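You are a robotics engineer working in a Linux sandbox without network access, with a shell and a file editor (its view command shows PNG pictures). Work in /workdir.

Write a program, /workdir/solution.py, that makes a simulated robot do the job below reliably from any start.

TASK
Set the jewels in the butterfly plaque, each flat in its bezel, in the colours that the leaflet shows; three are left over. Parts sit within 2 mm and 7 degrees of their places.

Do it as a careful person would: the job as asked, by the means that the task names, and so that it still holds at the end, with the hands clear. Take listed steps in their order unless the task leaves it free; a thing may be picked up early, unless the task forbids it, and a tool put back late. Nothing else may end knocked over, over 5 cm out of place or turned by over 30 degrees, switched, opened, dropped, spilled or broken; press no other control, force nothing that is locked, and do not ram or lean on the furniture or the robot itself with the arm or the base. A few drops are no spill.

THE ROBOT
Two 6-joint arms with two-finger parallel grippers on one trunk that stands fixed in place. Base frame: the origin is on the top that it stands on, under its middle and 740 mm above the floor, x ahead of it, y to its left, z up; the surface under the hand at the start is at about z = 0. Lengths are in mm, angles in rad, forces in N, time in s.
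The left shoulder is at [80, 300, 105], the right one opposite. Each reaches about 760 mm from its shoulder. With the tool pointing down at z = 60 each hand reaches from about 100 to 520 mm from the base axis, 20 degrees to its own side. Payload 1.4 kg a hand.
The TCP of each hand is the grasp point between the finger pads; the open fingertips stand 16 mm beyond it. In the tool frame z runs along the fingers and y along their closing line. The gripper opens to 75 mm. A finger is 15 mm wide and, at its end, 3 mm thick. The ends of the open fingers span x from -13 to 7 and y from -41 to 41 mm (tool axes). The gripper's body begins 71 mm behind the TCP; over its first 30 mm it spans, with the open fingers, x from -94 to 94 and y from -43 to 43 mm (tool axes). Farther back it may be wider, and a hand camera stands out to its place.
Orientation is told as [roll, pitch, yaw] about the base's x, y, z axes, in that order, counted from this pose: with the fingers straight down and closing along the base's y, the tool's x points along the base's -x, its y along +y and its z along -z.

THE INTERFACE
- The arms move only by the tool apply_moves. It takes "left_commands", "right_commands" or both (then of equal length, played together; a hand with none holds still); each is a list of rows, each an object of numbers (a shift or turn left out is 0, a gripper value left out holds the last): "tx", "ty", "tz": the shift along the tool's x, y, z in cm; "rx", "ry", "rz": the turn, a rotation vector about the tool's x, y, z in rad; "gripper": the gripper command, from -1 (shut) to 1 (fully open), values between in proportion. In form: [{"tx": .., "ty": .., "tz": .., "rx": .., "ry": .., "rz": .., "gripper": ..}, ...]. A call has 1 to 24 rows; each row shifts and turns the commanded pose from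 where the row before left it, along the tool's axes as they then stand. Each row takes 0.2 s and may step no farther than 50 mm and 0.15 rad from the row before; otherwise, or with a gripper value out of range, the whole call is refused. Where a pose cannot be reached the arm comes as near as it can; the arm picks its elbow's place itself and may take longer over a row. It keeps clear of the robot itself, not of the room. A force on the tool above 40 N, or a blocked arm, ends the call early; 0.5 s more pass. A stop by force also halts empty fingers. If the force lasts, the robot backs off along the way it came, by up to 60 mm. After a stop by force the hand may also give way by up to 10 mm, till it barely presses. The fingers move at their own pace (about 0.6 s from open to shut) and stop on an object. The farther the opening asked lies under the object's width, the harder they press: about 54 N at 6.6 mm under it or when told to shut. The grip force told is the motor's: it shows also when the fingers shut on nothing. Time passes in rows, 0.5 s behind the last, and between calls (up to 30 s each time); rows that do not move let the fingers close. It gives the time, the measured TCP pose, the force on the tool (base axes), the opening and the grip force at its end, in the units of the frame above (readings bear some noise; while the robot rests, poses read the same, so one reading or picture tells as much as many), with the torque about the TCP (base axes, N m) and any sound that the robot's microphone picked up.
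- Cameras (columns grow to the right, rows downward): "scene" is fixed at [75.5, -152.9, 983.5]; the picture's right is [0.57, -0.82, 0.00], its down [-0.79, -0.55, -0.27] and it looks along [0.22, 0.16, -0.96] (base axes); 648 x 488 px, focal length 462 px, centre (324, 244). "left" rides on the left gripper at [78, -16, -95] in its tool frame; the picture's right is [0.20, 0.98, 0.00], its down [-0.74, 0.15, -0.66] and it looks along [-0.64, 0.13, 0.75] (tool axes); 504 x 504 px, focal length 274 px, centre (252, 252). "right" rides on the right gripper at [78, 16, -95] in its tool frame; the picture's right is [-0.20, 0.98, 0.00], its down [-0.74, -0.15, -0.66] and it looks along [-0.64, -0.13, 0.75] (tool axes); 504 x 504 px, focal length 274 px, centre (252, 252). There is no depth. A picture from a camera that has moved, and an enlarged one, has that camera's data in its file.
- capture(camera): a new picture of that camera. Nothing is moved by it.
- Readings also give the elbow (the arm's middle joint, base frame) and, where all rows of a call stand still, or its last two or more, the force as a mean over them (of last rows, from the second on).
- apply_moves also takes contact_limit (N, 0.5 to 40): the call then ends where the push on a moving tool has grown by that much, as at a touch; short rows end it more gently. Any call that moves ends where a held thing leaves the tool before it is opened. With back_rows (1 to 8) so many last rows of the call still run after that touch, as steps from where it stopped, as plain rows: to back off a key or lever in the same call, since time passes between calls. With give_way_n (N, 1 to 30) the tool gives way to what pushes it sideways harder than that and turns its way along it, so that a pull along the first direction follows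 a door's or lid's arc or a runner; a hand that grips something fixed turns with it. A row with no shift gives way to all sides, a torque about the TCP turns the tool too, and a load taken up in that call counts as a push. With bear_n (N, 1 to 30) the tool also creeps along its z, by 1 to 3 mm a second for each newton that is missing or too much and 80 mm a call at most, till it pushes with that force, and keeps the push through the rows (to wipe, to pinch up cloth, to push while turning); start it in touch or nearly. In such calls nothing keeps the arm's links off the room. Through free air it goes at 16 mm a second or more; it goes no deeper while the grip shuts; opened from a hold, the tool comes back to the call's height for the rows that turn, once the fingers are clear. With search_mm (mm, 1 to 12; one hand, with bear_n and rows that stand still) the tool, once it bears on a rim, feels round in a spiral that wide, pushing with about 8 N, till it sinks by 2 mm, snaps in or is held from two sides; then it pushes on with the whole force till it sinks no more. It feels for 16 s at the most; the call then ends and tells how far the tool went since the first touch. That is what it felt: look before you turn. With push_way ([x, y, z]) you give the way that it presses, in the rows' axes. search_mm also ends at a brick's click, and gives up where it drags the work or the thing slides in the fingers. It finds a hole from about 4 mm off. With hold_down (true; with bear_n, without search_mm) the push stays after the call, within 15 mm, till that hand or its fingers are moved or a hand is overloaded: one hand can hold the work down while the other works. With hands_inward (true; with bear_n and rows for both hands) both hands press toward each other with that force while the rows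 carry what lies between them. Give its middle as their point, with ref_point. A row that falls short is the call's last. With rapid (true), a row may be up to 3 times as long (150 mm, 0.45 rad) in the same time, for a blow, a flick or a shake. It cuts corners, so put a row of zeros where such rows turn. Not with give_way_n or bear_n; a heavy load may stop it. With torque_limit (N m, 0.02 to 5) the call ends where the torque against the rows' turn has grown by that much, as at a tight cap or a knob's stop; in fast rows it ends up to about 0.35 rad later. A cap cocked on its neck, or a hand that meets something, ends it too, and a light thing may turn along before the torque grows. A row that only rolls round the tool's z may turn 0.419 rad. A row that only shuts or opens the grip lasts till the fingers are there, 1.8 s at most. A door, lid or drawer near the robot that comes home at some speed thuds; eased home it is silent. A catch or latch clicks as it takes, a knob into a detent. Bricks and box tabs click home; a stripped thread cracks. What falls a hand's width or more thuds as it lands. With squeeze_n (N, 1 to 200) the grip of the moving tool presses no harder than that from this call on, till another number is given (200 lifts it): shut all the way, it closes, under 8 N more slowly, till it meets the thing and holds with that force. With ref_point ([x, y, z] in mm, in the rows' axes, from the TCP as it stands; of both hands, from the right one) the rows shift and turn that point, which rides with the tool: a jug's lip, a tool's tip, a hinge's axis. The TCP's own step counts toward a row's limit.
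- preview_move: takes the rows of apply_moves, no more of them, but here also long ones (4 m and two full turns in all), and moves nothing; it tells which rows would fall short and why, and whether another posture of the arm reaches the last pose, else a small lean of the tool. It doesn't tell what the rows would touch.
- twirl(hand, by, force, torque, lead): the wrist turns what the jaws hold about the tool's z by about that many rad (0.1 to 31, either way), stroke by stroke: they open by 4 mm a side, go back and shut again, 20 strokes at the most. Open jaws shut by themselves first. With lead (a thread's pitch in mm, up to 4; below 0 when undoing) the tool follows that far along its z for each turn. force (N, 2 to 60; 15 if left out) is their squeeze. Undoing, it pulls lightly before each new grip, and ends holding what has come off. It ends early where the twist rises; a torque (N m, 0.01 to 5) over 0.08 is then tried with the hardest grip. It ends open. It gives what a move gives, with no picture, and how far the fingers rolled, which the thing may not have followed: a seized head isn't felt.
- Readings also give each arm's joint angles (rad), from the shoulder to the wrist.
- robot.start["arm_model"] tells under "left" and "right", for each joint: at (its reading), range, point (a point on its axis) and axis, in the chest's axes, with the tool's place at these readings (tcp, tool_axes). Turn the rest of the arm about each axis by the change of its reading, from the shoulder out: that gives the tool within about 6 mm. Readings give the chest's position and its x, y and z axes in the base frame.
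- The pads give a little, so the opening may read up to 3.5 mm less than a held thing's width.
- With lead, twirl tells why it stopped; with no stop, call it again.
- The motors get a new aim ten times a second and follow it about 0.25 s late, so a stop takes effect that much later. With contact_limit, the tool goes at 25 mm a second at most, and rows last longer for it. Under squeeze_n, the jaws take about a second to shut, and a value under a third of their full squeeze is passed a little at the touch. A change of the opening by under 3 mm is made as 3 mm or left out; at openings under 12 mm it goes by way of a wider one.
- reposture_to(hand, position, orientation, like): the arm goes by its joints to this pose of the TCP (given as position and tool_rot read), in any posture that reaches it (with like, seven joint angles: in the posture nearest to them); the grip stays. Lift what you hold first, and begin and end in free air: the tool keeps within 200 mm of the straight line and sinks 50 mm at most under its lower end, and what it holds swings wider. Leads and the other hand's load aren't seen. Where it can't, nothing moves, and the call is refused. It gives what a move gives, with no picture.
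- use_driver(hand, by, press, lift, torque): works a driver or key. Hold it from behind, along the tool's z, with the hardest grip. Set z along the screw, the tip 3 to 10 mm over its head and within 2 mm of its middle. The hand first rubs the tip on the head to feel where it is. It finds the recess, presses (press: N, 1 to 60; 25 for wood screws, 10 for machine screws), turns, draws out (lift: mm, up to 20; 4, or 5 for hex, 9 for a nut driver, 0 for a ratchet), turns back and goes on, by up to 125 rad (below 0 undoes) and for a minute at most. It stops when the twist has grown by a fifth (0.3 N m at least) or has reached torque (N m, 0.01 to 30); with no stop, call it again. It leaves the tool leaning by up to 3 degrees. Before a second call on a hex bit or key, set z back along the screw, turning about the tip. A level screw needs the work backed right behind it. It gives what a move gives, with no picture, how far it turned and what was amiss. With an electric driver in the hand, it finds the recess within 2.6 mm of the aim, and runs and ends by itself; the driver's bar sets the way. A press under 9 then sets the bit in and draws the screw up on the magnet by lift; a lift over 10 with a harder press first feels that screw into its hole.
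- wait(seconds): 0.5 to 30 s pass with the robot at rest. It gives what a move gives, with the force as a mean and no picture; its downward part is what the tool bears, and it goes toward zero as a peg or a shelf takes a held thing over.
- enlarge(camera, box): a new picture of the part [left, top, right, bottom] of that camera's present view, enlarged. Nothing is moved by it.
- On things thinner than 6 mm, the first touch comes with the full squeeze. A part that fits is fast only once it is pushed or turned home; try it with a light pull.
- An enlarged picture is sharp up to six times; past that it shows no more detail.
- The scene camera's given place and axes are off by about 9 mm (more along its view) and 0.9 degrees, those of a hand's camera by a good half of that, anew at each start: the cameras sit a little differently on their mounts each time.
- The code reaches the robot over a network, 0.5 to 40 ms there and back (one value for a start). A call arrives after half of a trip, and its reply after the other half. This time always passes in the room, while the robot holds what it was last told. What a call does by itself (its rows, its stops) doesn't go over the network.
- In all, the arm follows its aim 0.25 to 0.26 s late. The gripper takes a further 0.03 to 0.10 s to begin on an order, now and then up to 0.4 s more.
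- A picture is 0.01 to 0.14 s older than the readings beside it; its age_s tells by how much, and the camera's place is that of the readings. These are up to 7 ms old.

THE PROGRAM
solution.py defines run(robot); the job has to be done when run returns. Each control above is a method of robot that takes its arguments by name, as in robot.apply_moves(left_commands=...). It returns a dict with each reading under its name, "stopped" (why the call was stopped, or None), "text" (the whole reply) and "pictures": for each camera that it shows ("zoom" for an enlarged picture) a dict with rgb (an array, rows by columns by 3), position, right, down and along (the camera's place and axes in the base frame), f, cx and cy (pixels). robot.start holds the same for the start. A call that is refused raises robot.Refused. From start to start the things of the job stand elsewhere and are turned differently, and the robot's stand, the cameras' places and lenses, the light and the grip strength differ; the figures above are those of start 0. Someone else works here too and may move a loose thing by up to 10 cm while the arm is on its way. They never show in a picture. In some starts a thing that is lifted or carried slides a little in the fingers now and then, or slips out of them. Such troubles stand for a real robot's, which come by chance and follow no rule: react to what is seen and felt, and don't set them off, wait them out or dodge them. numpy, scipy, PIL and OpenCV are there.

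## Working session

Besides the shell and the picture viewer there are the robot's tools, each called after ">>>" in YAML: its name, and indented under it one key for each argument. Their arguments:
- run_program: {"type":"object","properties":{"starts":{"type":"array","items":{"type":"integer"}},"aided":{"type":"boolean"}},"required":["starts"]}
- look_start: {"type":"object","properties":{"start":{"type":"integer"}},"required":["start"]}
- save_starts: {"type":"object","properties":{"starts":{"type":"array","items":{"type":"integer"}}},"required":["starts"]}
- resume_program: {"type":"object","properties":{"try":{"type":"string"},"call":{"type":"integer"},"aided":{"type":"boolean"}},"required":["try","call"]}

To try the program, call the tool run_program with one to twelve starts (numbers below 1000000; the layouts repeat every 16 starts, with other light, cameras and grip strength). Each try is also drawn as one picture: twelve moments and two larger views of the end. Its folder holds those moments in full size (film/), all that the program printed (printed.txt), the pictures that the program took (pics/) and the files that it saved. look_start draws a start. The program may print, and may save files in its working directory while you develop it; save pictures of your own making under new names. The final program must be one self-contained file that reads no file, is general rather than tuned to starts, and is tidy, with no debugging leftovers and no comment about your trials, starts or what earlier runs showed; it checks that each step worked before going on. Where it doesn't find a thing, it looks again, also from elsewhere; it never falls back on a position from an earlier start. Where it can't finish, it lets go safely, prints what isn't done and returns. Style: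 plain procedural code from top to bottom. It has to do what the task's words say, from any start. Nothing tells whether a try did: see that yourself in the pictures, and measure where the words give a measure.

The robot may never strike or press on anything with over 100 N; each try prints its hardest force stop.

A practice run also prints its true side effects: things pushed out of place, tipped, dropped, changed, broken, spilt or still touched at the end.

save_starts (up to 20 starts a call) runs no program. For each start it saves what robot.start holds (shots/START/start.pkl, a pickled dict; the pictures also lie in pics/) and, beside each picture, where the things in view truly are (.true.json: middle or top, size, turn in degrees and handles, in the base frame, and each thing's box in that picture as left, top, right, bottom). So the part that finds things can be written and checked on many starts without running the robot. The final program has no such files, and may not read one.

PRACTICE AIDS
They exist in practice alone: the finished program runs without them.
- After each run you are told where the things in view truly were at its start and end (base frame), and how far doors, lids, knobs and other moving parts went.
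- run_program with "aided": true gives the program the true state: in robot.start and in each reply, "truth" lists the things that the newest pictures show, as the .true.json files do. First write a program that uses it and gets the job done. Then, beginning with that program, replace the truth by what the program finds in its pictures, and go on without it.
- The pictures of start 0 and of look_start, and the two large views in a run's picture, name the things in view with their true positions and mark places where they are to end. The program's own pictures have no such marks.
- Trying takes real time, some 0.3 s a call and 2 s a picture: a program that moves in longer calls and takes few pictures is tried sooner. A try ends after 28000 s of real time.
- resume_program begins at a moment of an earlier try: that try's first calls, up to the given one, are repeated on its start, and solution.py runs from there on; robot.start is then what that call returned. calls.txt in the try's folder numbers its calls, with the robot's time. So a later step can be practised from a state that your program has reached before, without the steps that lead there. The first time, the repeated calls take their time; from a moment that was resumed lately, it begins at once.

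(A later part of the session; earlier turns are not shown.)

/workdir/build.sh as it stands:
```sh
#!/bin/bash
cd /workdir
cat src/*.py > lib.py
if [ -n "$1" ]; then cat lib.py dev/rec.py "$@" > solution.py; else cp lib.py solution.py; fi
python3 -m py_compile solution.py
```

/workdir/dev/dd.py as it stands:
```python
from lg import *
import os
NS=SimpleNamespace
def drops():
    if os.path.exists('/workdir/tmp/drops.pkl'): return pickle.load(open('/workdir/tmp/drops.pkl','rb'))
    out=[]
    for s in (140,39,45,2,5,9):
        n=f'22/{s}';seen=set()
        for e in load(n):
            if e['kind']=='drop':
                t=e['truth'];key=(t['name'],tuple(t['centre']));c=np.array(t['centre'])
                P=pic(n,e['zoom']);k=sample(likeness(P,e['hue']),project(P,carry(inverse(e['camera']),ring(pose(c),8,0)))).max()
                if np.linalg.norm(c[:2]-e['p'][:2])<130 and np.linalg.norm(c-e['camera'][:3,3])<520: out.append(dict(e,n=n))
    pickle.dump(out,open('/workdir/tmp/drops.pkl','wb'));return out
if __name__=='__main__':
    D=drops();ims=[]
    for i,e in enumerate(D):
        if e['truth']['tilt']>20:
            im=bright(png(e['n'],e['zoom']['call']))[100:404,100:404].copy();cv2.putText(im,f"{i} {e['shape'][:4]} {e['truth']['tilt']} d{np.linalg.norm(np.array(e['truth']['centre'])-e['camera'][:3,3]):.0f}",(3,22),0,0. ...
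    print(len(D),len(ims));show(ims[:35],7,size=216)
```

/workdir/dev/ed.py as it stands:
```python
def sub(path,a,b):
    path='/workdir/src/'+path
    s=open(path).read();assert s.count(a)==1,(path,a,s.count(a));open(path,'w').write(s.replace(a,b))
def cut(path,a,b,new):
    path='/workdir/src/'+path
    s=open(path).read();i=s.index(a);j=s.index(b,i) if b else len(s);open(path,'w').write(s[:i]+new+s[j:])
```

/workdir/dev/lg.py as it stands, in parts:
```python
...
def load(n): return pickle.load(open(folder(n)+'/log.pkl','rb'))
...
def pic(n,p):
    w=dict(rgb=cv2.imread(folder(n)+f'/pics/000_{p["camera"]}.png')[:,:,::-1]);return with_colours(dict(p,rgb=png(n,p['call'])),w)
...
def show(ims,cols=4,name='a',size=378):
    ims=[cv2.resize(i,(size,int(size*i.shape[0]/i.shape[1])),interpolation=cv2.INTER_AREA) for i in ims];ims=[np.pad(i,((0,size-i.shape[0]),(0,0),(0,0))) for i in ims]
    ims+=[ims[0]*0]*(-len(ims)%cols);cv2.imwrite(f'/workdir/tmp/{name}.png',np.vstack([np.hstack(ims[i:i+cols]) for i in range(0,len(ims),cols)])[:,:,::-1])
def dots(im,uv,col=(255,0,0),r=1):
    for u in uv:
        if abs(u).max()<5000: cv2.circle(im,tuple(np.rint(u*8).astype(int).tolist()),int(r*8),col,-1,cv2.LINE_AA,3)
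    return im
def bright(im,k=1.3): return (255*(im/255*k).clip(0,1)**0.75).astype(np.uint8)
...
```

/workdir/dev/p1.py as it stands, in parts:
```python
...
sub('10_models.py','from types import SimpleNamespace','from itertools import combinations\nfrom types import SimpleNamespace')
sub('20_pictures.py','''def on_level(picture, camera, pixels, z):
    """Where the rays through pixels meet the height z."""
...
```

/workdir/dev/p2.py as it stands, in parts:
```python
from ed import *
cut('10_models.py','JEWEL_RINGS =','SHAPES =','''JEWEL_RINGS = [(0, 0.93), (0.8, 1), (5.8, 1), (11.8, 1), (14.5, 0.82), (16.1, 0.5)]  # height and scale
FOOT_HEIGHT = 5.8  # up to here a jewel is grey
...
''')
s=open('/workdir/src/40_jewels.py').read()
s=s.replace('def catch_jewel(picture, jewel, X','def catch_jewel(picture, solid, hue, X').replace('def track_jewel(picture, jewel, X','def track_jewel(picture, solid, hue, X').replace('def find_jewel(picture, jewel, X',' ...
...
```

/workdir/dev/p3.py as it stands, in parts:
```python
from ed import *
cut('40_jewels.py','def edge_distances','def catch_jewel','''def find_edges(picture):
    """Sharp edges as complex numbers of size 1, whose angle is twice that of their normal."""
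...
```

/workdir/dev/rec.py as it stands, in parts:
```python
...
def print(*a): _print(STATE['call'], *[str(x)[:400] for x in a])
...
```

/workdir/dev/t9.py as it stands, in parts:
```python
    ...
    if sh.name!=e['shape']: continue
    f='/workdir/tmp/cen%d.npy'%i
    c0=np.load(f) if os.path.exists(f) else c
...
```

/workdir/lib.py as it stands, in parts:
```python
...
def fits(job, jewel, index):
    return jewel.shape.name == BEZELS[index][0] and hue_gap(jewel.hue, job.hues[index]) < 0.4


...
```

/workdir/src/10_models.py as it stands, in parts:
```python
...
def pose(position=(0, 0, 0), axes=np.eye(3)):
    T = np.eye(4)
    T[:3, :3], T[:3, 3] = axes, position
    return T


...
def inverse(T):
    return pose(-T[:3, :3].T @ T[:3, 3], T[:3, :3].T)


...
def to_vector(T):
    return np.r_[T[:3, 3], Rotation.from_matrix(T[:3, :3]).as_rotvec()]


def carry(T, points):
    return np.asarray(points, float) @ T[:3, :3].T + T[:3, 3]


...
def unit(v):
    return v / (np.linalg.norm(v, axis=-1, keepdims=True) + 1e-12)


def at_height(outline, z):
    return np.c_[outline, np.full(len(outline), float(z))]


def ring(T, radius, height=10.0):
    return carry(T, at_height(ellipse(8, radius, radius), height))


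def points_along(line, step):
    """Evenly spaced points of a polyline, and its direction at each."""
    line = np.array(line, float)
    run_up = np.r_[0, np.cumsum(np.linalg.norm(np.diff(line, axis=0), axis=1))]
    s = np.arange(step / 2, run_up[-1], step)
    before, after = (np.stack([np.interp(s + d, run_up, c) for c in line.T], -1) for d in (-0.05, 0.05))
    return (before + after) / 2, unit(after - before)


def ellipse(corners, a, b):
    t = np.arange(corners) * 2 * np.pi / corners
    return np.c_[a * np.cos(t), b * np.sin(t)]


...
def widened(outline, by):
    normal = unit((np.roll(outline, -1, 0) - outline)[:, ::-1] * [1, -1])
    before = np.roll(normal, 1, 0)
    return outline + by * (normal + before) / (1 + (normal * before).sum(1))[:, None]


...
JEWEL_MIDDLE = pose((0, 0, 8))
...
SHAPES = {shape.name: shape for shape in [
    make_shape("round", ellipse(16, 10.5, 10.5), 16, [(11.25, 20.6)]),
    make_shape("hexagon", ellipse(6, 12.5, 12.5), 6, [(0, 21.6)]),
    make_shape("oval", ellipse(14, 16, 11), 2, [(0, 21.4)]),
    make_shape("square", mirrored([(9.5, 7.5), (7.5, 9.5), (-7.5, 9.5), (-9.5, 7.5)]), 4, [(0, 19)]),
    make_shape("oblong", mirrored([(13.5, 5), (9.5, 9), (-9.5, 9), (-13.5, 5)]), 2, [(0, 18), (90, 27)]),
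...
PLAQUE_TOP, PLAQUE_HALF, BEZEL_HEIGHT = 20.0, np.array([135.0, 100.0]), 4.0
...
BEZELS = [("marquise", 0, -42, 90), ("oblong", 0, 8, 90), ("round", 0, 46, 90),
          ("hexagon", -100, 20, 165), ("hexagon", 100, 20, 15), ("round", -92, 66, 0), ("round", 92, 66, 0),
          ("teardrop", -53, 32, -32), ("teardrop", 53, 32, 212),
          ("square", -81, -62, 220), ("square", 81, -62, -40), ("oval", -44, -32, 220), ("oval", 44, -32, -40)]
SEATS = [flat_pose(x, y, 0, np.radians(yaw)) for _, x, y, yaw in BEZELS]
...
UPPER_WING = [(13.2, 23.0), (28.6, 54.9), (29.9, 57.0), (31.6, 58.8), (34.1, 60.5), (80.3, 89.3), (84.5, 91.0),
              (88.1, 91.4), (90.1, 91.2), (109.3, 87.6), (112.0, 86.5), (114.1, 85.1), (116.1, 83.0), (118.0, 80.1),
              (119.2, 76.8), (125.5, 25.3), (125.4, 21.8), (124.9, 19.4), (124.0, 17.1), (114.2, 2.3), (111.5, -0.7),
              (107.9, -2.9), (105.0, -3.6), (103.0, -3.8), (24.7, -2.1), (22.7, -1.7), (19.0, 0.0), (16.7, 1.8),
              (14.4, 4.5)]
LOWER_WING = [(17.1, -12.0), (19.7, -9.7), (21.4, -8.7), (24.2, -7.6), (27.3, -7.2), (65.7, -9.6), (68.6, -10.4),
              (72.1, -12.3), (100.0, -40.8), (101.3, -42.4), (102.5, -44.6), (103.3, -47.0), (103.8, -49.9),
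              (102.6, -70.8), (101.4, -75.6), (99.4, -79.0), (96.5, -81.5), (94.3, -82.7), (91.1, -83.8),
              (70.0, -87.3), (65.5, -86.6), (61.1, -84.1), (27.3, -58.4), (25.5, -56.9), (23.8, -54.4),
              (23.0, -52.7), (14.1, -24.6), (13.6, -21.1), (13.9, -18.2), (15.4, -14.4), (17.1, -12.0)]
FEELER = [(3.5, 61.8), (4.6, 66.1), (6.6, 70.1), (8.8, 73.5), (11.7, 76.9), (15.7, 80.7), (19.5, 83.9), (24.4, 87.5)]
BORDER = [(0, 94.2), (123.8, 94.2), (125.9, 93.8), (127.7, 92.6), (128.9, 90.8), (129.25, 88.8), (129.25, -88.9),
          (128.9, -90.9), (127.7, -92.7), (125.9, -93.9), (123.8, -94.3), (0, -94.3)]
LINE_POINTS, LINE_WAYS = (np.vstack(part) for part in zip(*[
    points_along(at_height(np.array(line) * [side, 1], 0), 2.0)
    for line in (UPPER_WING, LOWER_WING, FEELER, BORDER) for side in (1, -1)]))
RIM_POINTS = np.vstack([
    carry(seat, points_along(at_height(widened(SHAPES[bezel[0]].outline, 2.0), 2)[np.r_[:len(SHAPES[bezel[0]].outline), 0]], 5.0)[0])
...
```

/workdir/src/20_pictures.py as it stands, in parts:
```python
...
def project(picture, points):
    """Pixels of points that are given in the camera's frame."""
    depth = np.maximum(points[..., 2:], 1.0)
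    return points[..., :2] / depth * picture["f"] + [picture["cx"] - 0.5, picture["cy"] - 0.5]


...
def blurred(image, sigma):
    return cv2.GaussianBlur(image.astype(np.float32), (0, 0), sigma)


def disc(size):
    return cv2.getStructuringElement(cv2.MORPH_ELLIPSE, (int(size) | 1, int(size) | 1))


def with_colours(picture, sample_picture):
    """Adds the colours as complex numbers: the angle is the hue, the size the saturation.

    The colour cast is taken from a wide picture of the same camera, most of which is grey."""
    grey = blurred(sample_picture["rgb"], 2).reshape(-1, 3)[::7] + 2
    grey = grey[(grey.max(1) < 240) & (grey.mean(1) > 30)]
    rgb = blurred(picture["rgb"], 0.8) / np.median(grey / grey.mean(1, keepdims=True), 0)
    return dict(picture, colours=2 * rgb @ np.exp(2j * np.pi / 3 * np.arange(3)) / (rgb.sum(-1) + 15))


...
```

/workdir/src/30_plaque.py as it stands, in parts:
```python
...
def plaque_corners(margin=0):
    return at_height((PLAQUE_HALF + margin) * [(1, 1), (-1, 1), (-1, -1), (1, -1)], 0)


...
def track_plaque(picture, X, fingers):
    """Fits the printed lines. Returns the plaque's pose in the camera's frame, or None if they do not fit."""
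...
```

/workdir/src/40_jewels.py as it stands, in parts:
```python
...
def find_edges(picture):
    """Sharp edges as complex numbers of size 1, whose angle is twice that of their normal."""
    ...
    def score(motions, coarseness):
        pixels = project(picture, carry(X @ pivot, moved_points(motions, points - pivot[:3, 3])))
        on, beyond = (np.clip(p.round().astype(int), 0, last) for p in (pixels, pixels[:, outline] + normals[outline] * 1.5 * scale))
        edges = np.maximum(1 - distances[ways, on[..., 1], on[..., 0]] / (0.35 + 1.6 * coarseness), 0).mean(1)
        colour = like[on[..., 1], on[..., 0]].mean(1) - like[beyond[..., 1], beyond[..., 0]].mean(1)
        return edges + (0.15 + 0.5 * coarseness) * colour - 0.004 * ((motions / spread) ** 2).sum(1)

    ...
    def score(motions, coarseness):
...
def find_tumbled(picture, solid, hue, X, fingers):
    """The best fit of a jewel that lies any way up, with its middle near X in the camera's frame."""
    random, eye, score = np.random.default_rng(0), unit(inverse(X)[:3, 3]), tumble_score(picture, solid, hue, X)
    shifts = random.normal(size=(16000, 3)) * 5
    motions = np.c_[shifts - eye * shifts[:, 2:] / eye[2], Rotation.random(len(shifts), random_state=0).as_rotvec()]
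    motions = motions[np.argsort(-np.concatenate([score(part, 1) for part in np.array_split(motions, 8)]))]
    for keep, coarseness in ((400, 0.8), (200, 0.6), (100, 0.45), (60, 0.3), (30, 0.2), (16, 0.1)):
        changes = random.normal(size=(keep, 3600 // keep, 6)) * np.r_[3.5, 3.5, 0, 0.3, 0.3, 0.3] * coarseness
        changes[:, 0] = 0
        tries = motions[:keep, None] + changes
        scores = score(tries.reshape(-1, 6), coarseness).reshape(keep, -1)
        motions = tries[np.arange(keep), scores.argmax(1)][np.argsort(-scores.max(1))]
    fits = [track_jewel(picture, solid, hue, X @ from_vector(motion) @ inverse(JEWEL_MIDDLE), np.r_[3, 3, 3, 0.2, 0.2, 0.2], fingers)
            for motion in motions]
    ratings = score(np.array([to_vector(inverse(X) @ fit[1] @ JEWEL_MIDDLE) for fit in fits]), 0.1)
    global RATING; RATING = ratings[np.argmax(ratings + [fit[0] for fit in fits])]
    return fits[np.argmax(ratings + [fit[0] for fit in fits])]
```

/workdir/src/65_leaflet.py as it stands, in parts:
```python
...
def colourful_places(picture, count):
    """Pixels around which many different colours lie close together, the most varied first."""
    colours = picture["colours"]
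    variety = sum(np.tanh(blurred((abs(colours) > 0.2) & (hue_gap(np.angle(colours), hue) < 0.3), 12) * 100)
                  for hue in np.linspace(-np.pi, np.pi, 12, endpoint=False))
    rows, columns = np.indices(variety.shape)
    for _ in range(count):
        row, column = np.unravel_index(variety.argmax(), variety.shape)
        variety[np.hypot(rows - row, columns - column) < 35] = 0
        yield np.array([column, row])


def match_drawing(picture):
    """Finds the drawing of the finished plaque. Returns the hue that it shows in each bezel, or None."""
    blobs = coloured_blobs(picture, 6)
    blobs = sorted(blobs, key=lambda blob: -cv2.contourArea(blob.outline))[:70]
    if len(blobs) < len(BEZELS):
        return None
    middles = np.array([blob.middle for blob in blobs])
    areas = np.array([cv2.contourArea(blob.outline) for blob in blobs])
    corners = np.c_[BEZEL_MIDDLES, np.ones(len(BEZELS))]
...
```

View /workdir/tmp/a.png

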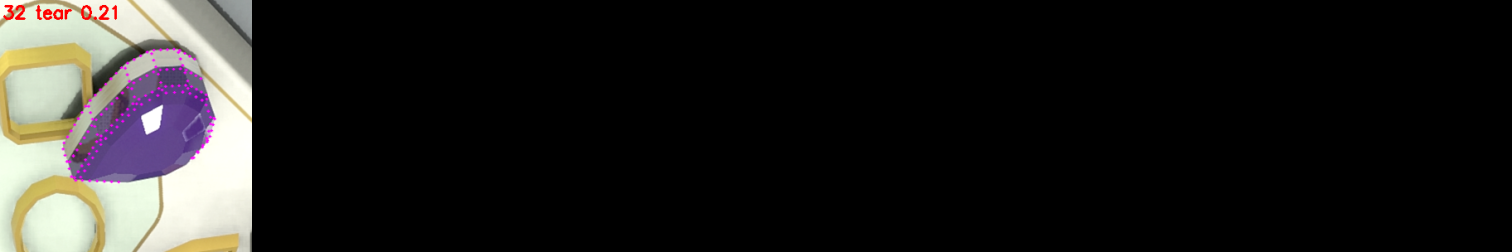

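```bash
cd /workdir/dev; cat > p4.py <<'E'
from ed import *
sub('40_jewels.py','''    ratings = score(np.array([to_vector(inverse(X) @ fit[1] @ JEWEL_MIDDLE) for fit in fits]), 0.1)
    global RATING; RATING = ratings[np.argmax(ratings + [fit[0] for fit in fits])]
    return fits[np.argmax(ratings + [fit[0] for fit in fits])]
''','''    ratings = score(np.array([to_vector(inverse(X) @ fit[1] @ JEWEL_MIDDLE) for fit in fits]), 0.1)
    return max((((rating + fit) / 2, found) for rating, (fit, found) in zip(ratings, fits)), key=lambda fit: fit[0])
''')
cut('10_models.py','RIM_POINTS =',None,'''PLAQUE_CORNERS = at_height(PLAQUE_HALF * [(1, 1), (-1, 1), (-1, -1), (1, -1)], 0)


def closed(corners):
    return np.vstack([corners, corners[:1]])


def rims(outside, height):
    return [closed(carry(seat, at_height(widened(SHAPES[bezel[0]].outline, outside), height))) for bezel, seat in zip(BEZELS, SEATS)]


PRINTED = [at_height(np.array(line) * [side, 1], 0) for line in (UPPER_WING, LOWER_WING, FEELER, BORDER) for side in (1, -1)]
LINE_POINTS, LINE_WAYS = points_along(PRINTED, 2.0)
RIM_POINTS = points_along(rims(2.0, 2.0), 5.0)[0]
PLAQUE_EDGES = points_along(PRINTED + rims(0.6, 0) + rims(2, BEZEL_HEIGHT) + rims(3.6, 0)
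                            + [closed(PLAQUE_CORNERS - [0, 0, depth]) for depth in (0, PLAQUE_TOP)], 1.0)
''')
cut('10_models.py','LINE_POINTS, LINE_WAYS = (np.vstack','PLAQUE_CORNERS','')
cut('10_models.py','def points_along','def ellipse','''def points_along(lines, step):
    """Evenly spaced points of polylines, and their direction at each."""
    pairs = []
    for line in lines:
        run_up = np.r_[0, np.cumsum(np.linalg.norm(np.diff(line, axis=0), axis=1))]
        s = np.arange(step / 2, run_up[-1], step)
        pairs.append([np.stack([np.interp(s + d, run_up, c) for c in line.T], -1) for d in (-0.05, 0.05)])
    before, after = (np.vstack(part) for part in zip(*pairs))
    return (before + after) / 2, unit(after - before)


def closed(corners):
    return np.vstack([corners, corners[:1]])


''')
s=open('/workdir/src/10_models.py').read();i=s.rindex('def closed');s=s[:i]+s[s.index('def rims'):];open('/workdir/src/10_models.py','w').write(s)
sub('30_plaque.py','at_height((PLAQUE_HALF + margin) * [(1, 1), (-1, 1), (-1, -1), (1, -1)], 0)','PLAQUE_CORNERS + margin * np.sign(PLAQUE_CORNERS)')
open('/workdir/src/40_jewels.py','a').write('''

def odd_pixels(picture, scale, plaque, bodies, count):
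    """Pixels where edges of many directions lie together, other than those of the plaque and of known convex bodies.

    The plaque's pose and the bodies' corners are given in the camera's frame."""
    edges, known = find_edges(picture), np.zeros(picture["rgb"].shape[:2], np.uint8)
    for body in bodies:
        if body[:, 2].max() > 30:
            cv2.fillConvexPoly(known, cv2.convexHull(project(picture, body).clip(-1e4, 1e4).astype(np.int32)), 1)
    edges[cv2.dilate(known, disc(9 * scale)) > 0] = 0
    pixels, beyond = (project(picture, carry(plaque, PLAQUE_EDGES[0] + k * PLAQUE_EDGES[1])) for k in (0, 1))
    normals = -(unit(beyond - pixels) @ [1, 1j]) ** 2
    rows, columns = np.nonzero(edges)
    gaps = cKDTree(np.c_[pixels / 3.5 / scale, normals.real, normals.imag]).query(
        np.c_[np.c_[columns, rows] / 3.5 / scale, edges[rows, columns].real, edges[rows, columns].imag])[0]
    edges[rows[gaps < 1], columns[gaps < 1]] = 0
    size, real, imaginary = (blurred(part, 8 * scale) for part in (abs(edges), edges.real, edges.imag))
    return [pixel for pixel, height in peaks((size - np.hypot(real, imaginary)) * scale, 20 * scale, count) if height > 0.012]
''')
sub('20_pictures.py','def with_colours','''def peaks(image, spacing, count):
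    """The highest pixels of an image that lie apart, with their values."""
    rows, columns = np.indices(image.shape)
    for _ in range(count):
        row, column = np.unravel_index(image.argmax(), image.shape)
        yield np.array([column, row]), image[row, column]
        image = image * (np.hypot(rows - row, columns - column) > spacing)


def with_colours''')
cut('65_leaflet.py','    rows, columns = np.indices(variety.shape)','def match_drawing','''    return [pixel for pixel, _ in peaks(variety, 35, count)]


''')
E
python p4.py; cd ..; ./build.sh; cd dev; cat > t11.py <<'E'
from dd import *
D=drops();ims=[];out=[]
_p=lib.peaks;H=[]
def pk(*a):
    r=list(_p(*a));H[:]=[h for _,h in r];return r
lib.peaks=pk
for i,e in enumerate(D):
    if e['truth']['tilt']<20 and i%4: continue
    cam=e['camera'];f='/workdir/tmp/cen%d.npy'%i;c=np.load(f) if os.path.exists(f) else np.array(e['truth']['centre']);s=f'{i}:'
    for key in ('zoom','wide'):
        P=pic(e['n'],e[key]);X=carry(inverse(cam),c)
        if key=='wide':
            u=project(P,carry(inverse(cam),ring(pose(e['p']),110,0)));lo=np.maximum(u.min(0),0).astype(int);hi=u.max(0).astype(int)
            P=dict(P,rgb=cv2.resize(P['rgb'][lo[1]:hi[1],lo[0]:hi[0]],None,fx=2,fy=2,interpolation=cv2.INTER_CUBIC),f=P['f']*2,cx=(P['cx']-lo[0])*2,cy=(P['cy']-lo[1])*2)
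        sc=P['f']/X[2];pl=inverse(cam)@e['plaque'];fit=track_plaque(P,pl,e['fingers'])
        bodies=e['fingers']+[carry(inverse(cam)@j['pose'],SHAPES[j['shape']].whole.corners) for j in e['jewels']]
        px=odd_pixels(P,sc,pl if fit is None else fit,bodies,5);d=[np.linalg.norm(p-project(P,X))/sc for p in px]
        k=[k for k,x in enumerate(d) if x<11]
        s+=(f'{k[0]}/{d[k[0]]:.0f}mm/{H[k[0]]*1000:.0f}' if k else 'MISS')+','
        if not k or k[0]>2:
            im=bright(P['rgb'],1);dots(im,px,(255,0,255),3);dots(im,[project(P,X)],(0,255,0),2);cv2.putText(im,f"{i}",(3,22),0,0.9,(255,0,0),2);ims.append(cv2.resize(im,(300,300)))
    out.append(s)
print(' '.join(out));print(np.round(H,3))
if ims: show(ims[:15],5,size=300)
E
python t11.py
```

```text
0:1/10mm/193,0/10mm/206, 1:0/4mm/263,0/6mm/135, 2:0/5mm/309,0/8mm/179, 3:0/1mm/387,0/3mm/239, 4:1/5mm/264,2/6mm/137, 5:0/6mm/146,0/6mm/120, 6:0/7mm/148,1/11mm/98, 7:MISS,MISS, 8:0/6mm/247,0/9mm/182, 9:1/4mm/313,1/4mm/218, 10:1/5mm/259,4/5mm/137, 12:0/9mm/252,1/8mm/86, 16:1/8mm/141,0/9mm/120, 18:0/9mm/324,2/7mm/114, 19:1/6mm/318,2/3mm/71, 20:0/6mm/347,0/4mm/193, 22:1/2mm/209,2/7mm/123, 23:1/7mm/173,1/9mm/112, 24:0/1mm/326,0/2mm/308, 27:0/1mm/297,0/8mm/119, 28:1/7mm/286,0/5mm/242, 29:1/6mm/84,MISS, 30:MISS,1/7mm/65, 32:3/10mm/115,3/3mm/59, 36:0/8mm/252,0/9mm/119, 37:0/4mm/136,1/8mm/85, 38:MISS,MISS, 40:1/10mm/236,0/10mm/172, 41:0/5mm/188,1/3mm/119, 42:0/11mm/235,1/8mm/153, 44:0/4mm/355,0/2mm/212, 48:0/9mm/362,0/9mm/269, 50:0/7mm/151,0/7mm/84, 51:0/4mm/216,0/5mm/82, 52:MISS,1/9mm/170, 53:MISS,1/7mm/36, 54:0/9mm/97,0/11mm/62, 56:0/3mm/278,0/7mm/152, 57:0/4mm/280,0/5mm/127, 58:0/6mm/142,0/9mm/94, 60:0/5mm/222,0/4mm/187, 64:0/10mm/261,0/7mm/153, 65:MISS,MISS, 66:0/9mm/358,1/4mm/165, 68:1/11mm/337,1/11mm/156,
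[0.17 0.16 0.13 0.1  0.1 ]
```

View /workdir/tmp/a.png

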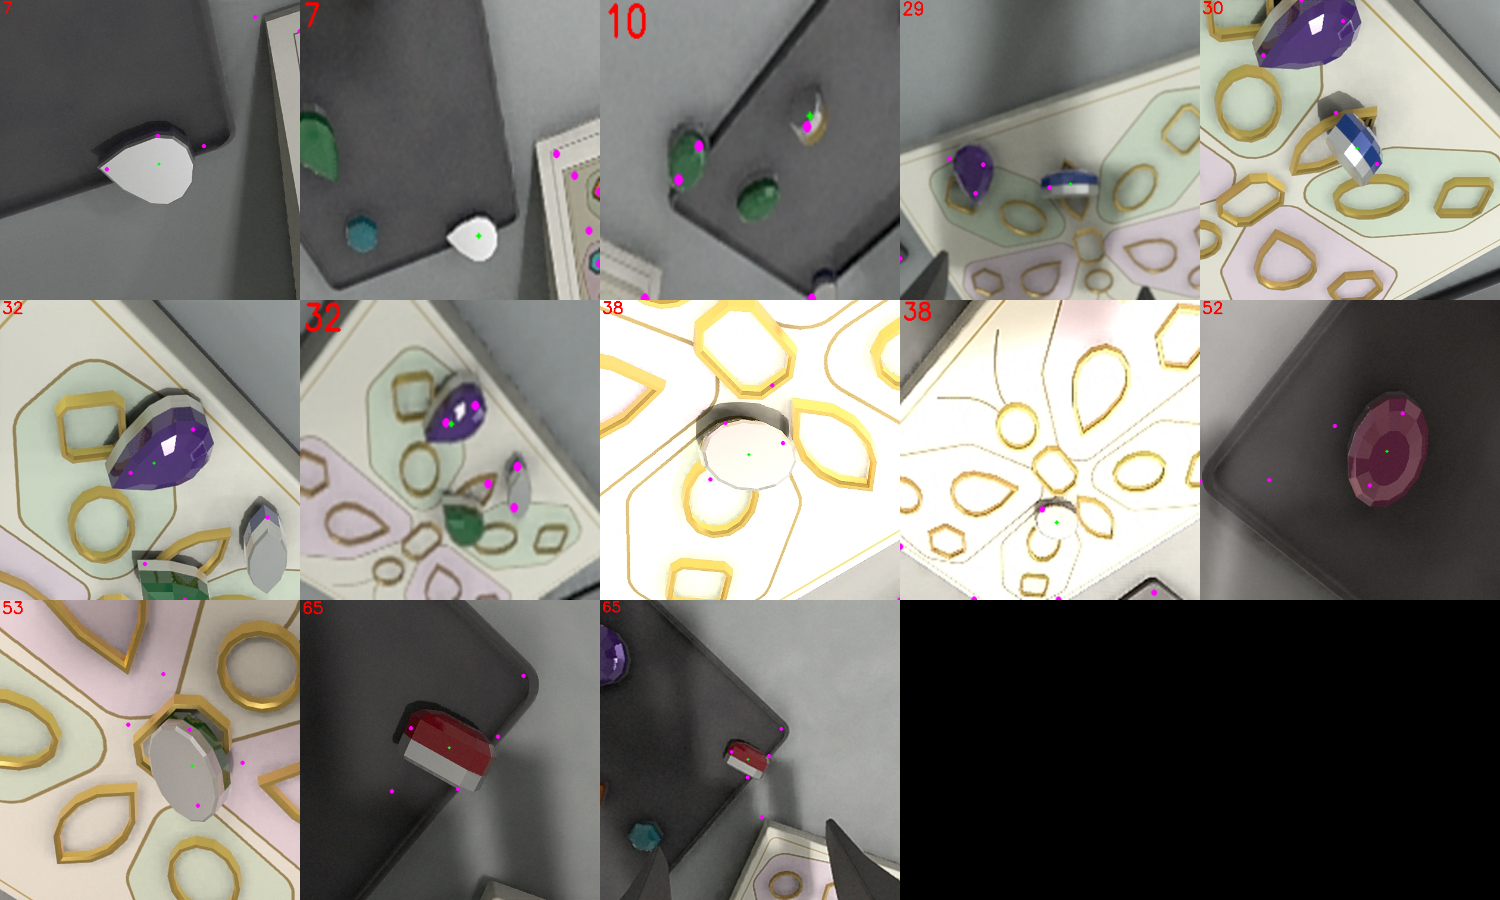

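```bash
cd /workdir/dev; cat > p5.py <<'E'
from ed import *
cut('40_jewels.py','    size, real, imaginary =',None,'''    size, real, imaginary = (blurred(part, 11 * scale) for part in (abs(edges), edges.real, edges.imag))
    oddness = (size - np.hypot(real, imaginary)) * scale
    pixels = np.argwhere(edges)[:, ::-1]
    for pixel, height in peaks(oddness - 2 * blurred(oddness, 25 * scale), 28 * scale, count):
        near = pixels[np.linalg.norm(pixels - pixel, axis=1) < 27 * scale]
        if height > 0.01 and len(near):
            yield near.mean(0)
''')
E
python p5.py; cd ..; ./build.sh; cd dev; sed -i 's/px=odd_pixels(P,sc,pl if fit is None else fit,bodies,5)/px=list(odd_pixels(P,sc,pl if fit is None else fit,bodies,5))/' t11.py; python t11.py
```

```text
0:0/2mm/64,1/1mm/64, 1:0/4mm/106,0/4mm/51, 2:0/2mm/124,0/1mm/65, 3:0/1mm/130,0/6mm/80, 4:1/2mm/89,1/1mm/52, 5:0/2mm/62,0/1mm/49, 6:0/3mm/57,1/1mm/31, 7:MISS,MISS, 8:0/1mm/90,0/6mm/58, 9:0/2mm/103,0/3mm/81, 10:1/2mm/87,3/2mm/48, 12:0/5mm/96,0/4mm/37, 16:0/4mm/103,0/2mm/44, 18:MISS,MISS, 19:MISS,MISS, 20:0/2mm/117,0/4mm/65, 22:0/2mm/75,1/1mm/40, 23:1/2mm/46,0/2mm/34, 24:0/1mm/134,0/2mm/125, 27:0/5mm/118,1/7mm/42, 28:0/6mm/178,0/4mm/108, 29:0/2mm/31,MISS, 30:0/4mm/22,1/1mm/13, 32:MISS,MISS, 36:0/2mm/90,0/2mm/39, 37:0/3mm/49,0/3mm/33, 38:0/8mm/46,1/6mm/14, 40:2/3mm/49,2/2mm/46, 41:0/2mm/77,0/2mm/51, 42:0/6mm/49,0/4mm/57, 44:0/4mm/128,0/3mm/74, 48:1/6mm/100,0/11mm/91, 50:0/4mm/59,1/3mm/33, 51:0/3mm/84,1/2mm/29, 52:0/1mm/59,0/1mm/55, 53:0/3mm/37,0/3mm/25, 54:0/5mm/33,0/5mm/23, 56:0/8mm/108,0/8mm/58, 57:0/2mm/115,0/1mm/49, 58:0/4mm/58,0/4mm/36, 60:0/2mm/83,1/0mm/75, 64:0/9mm/52,0/6mm/50, 65:0/8mm/68,0/9mm/78, 66:MISS,2/11mm/48, 68:MISS,2/8mm/15,
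[0.04 0.02 0.01 0.01 0.01]
```

```bash
cd /workdir && wc -l src/*.py && cat build.sh
```

```text
  211 src/10_models.py
  117 src/20_pictures.py
   87 src/30_plaque.py
  216 src/40_jewels.py
  208 src/50_arms.py
  196 src/60_calibration.py
   64 src/65_leaflet.py
   98 src/70_survey.py
   80 src/80_planning.py
  167 src/85_handling.py
   99 src/90_job.py
 1543 total
#!/bin/bash
cd /workdir
cat src/*.py > lib.py
if [ -n "$1" ]; then cat lib.py dev/rec.py "$@" > solution.py; else cp lib.py solution.py; fi
python3 -m py_compile solution.py
```

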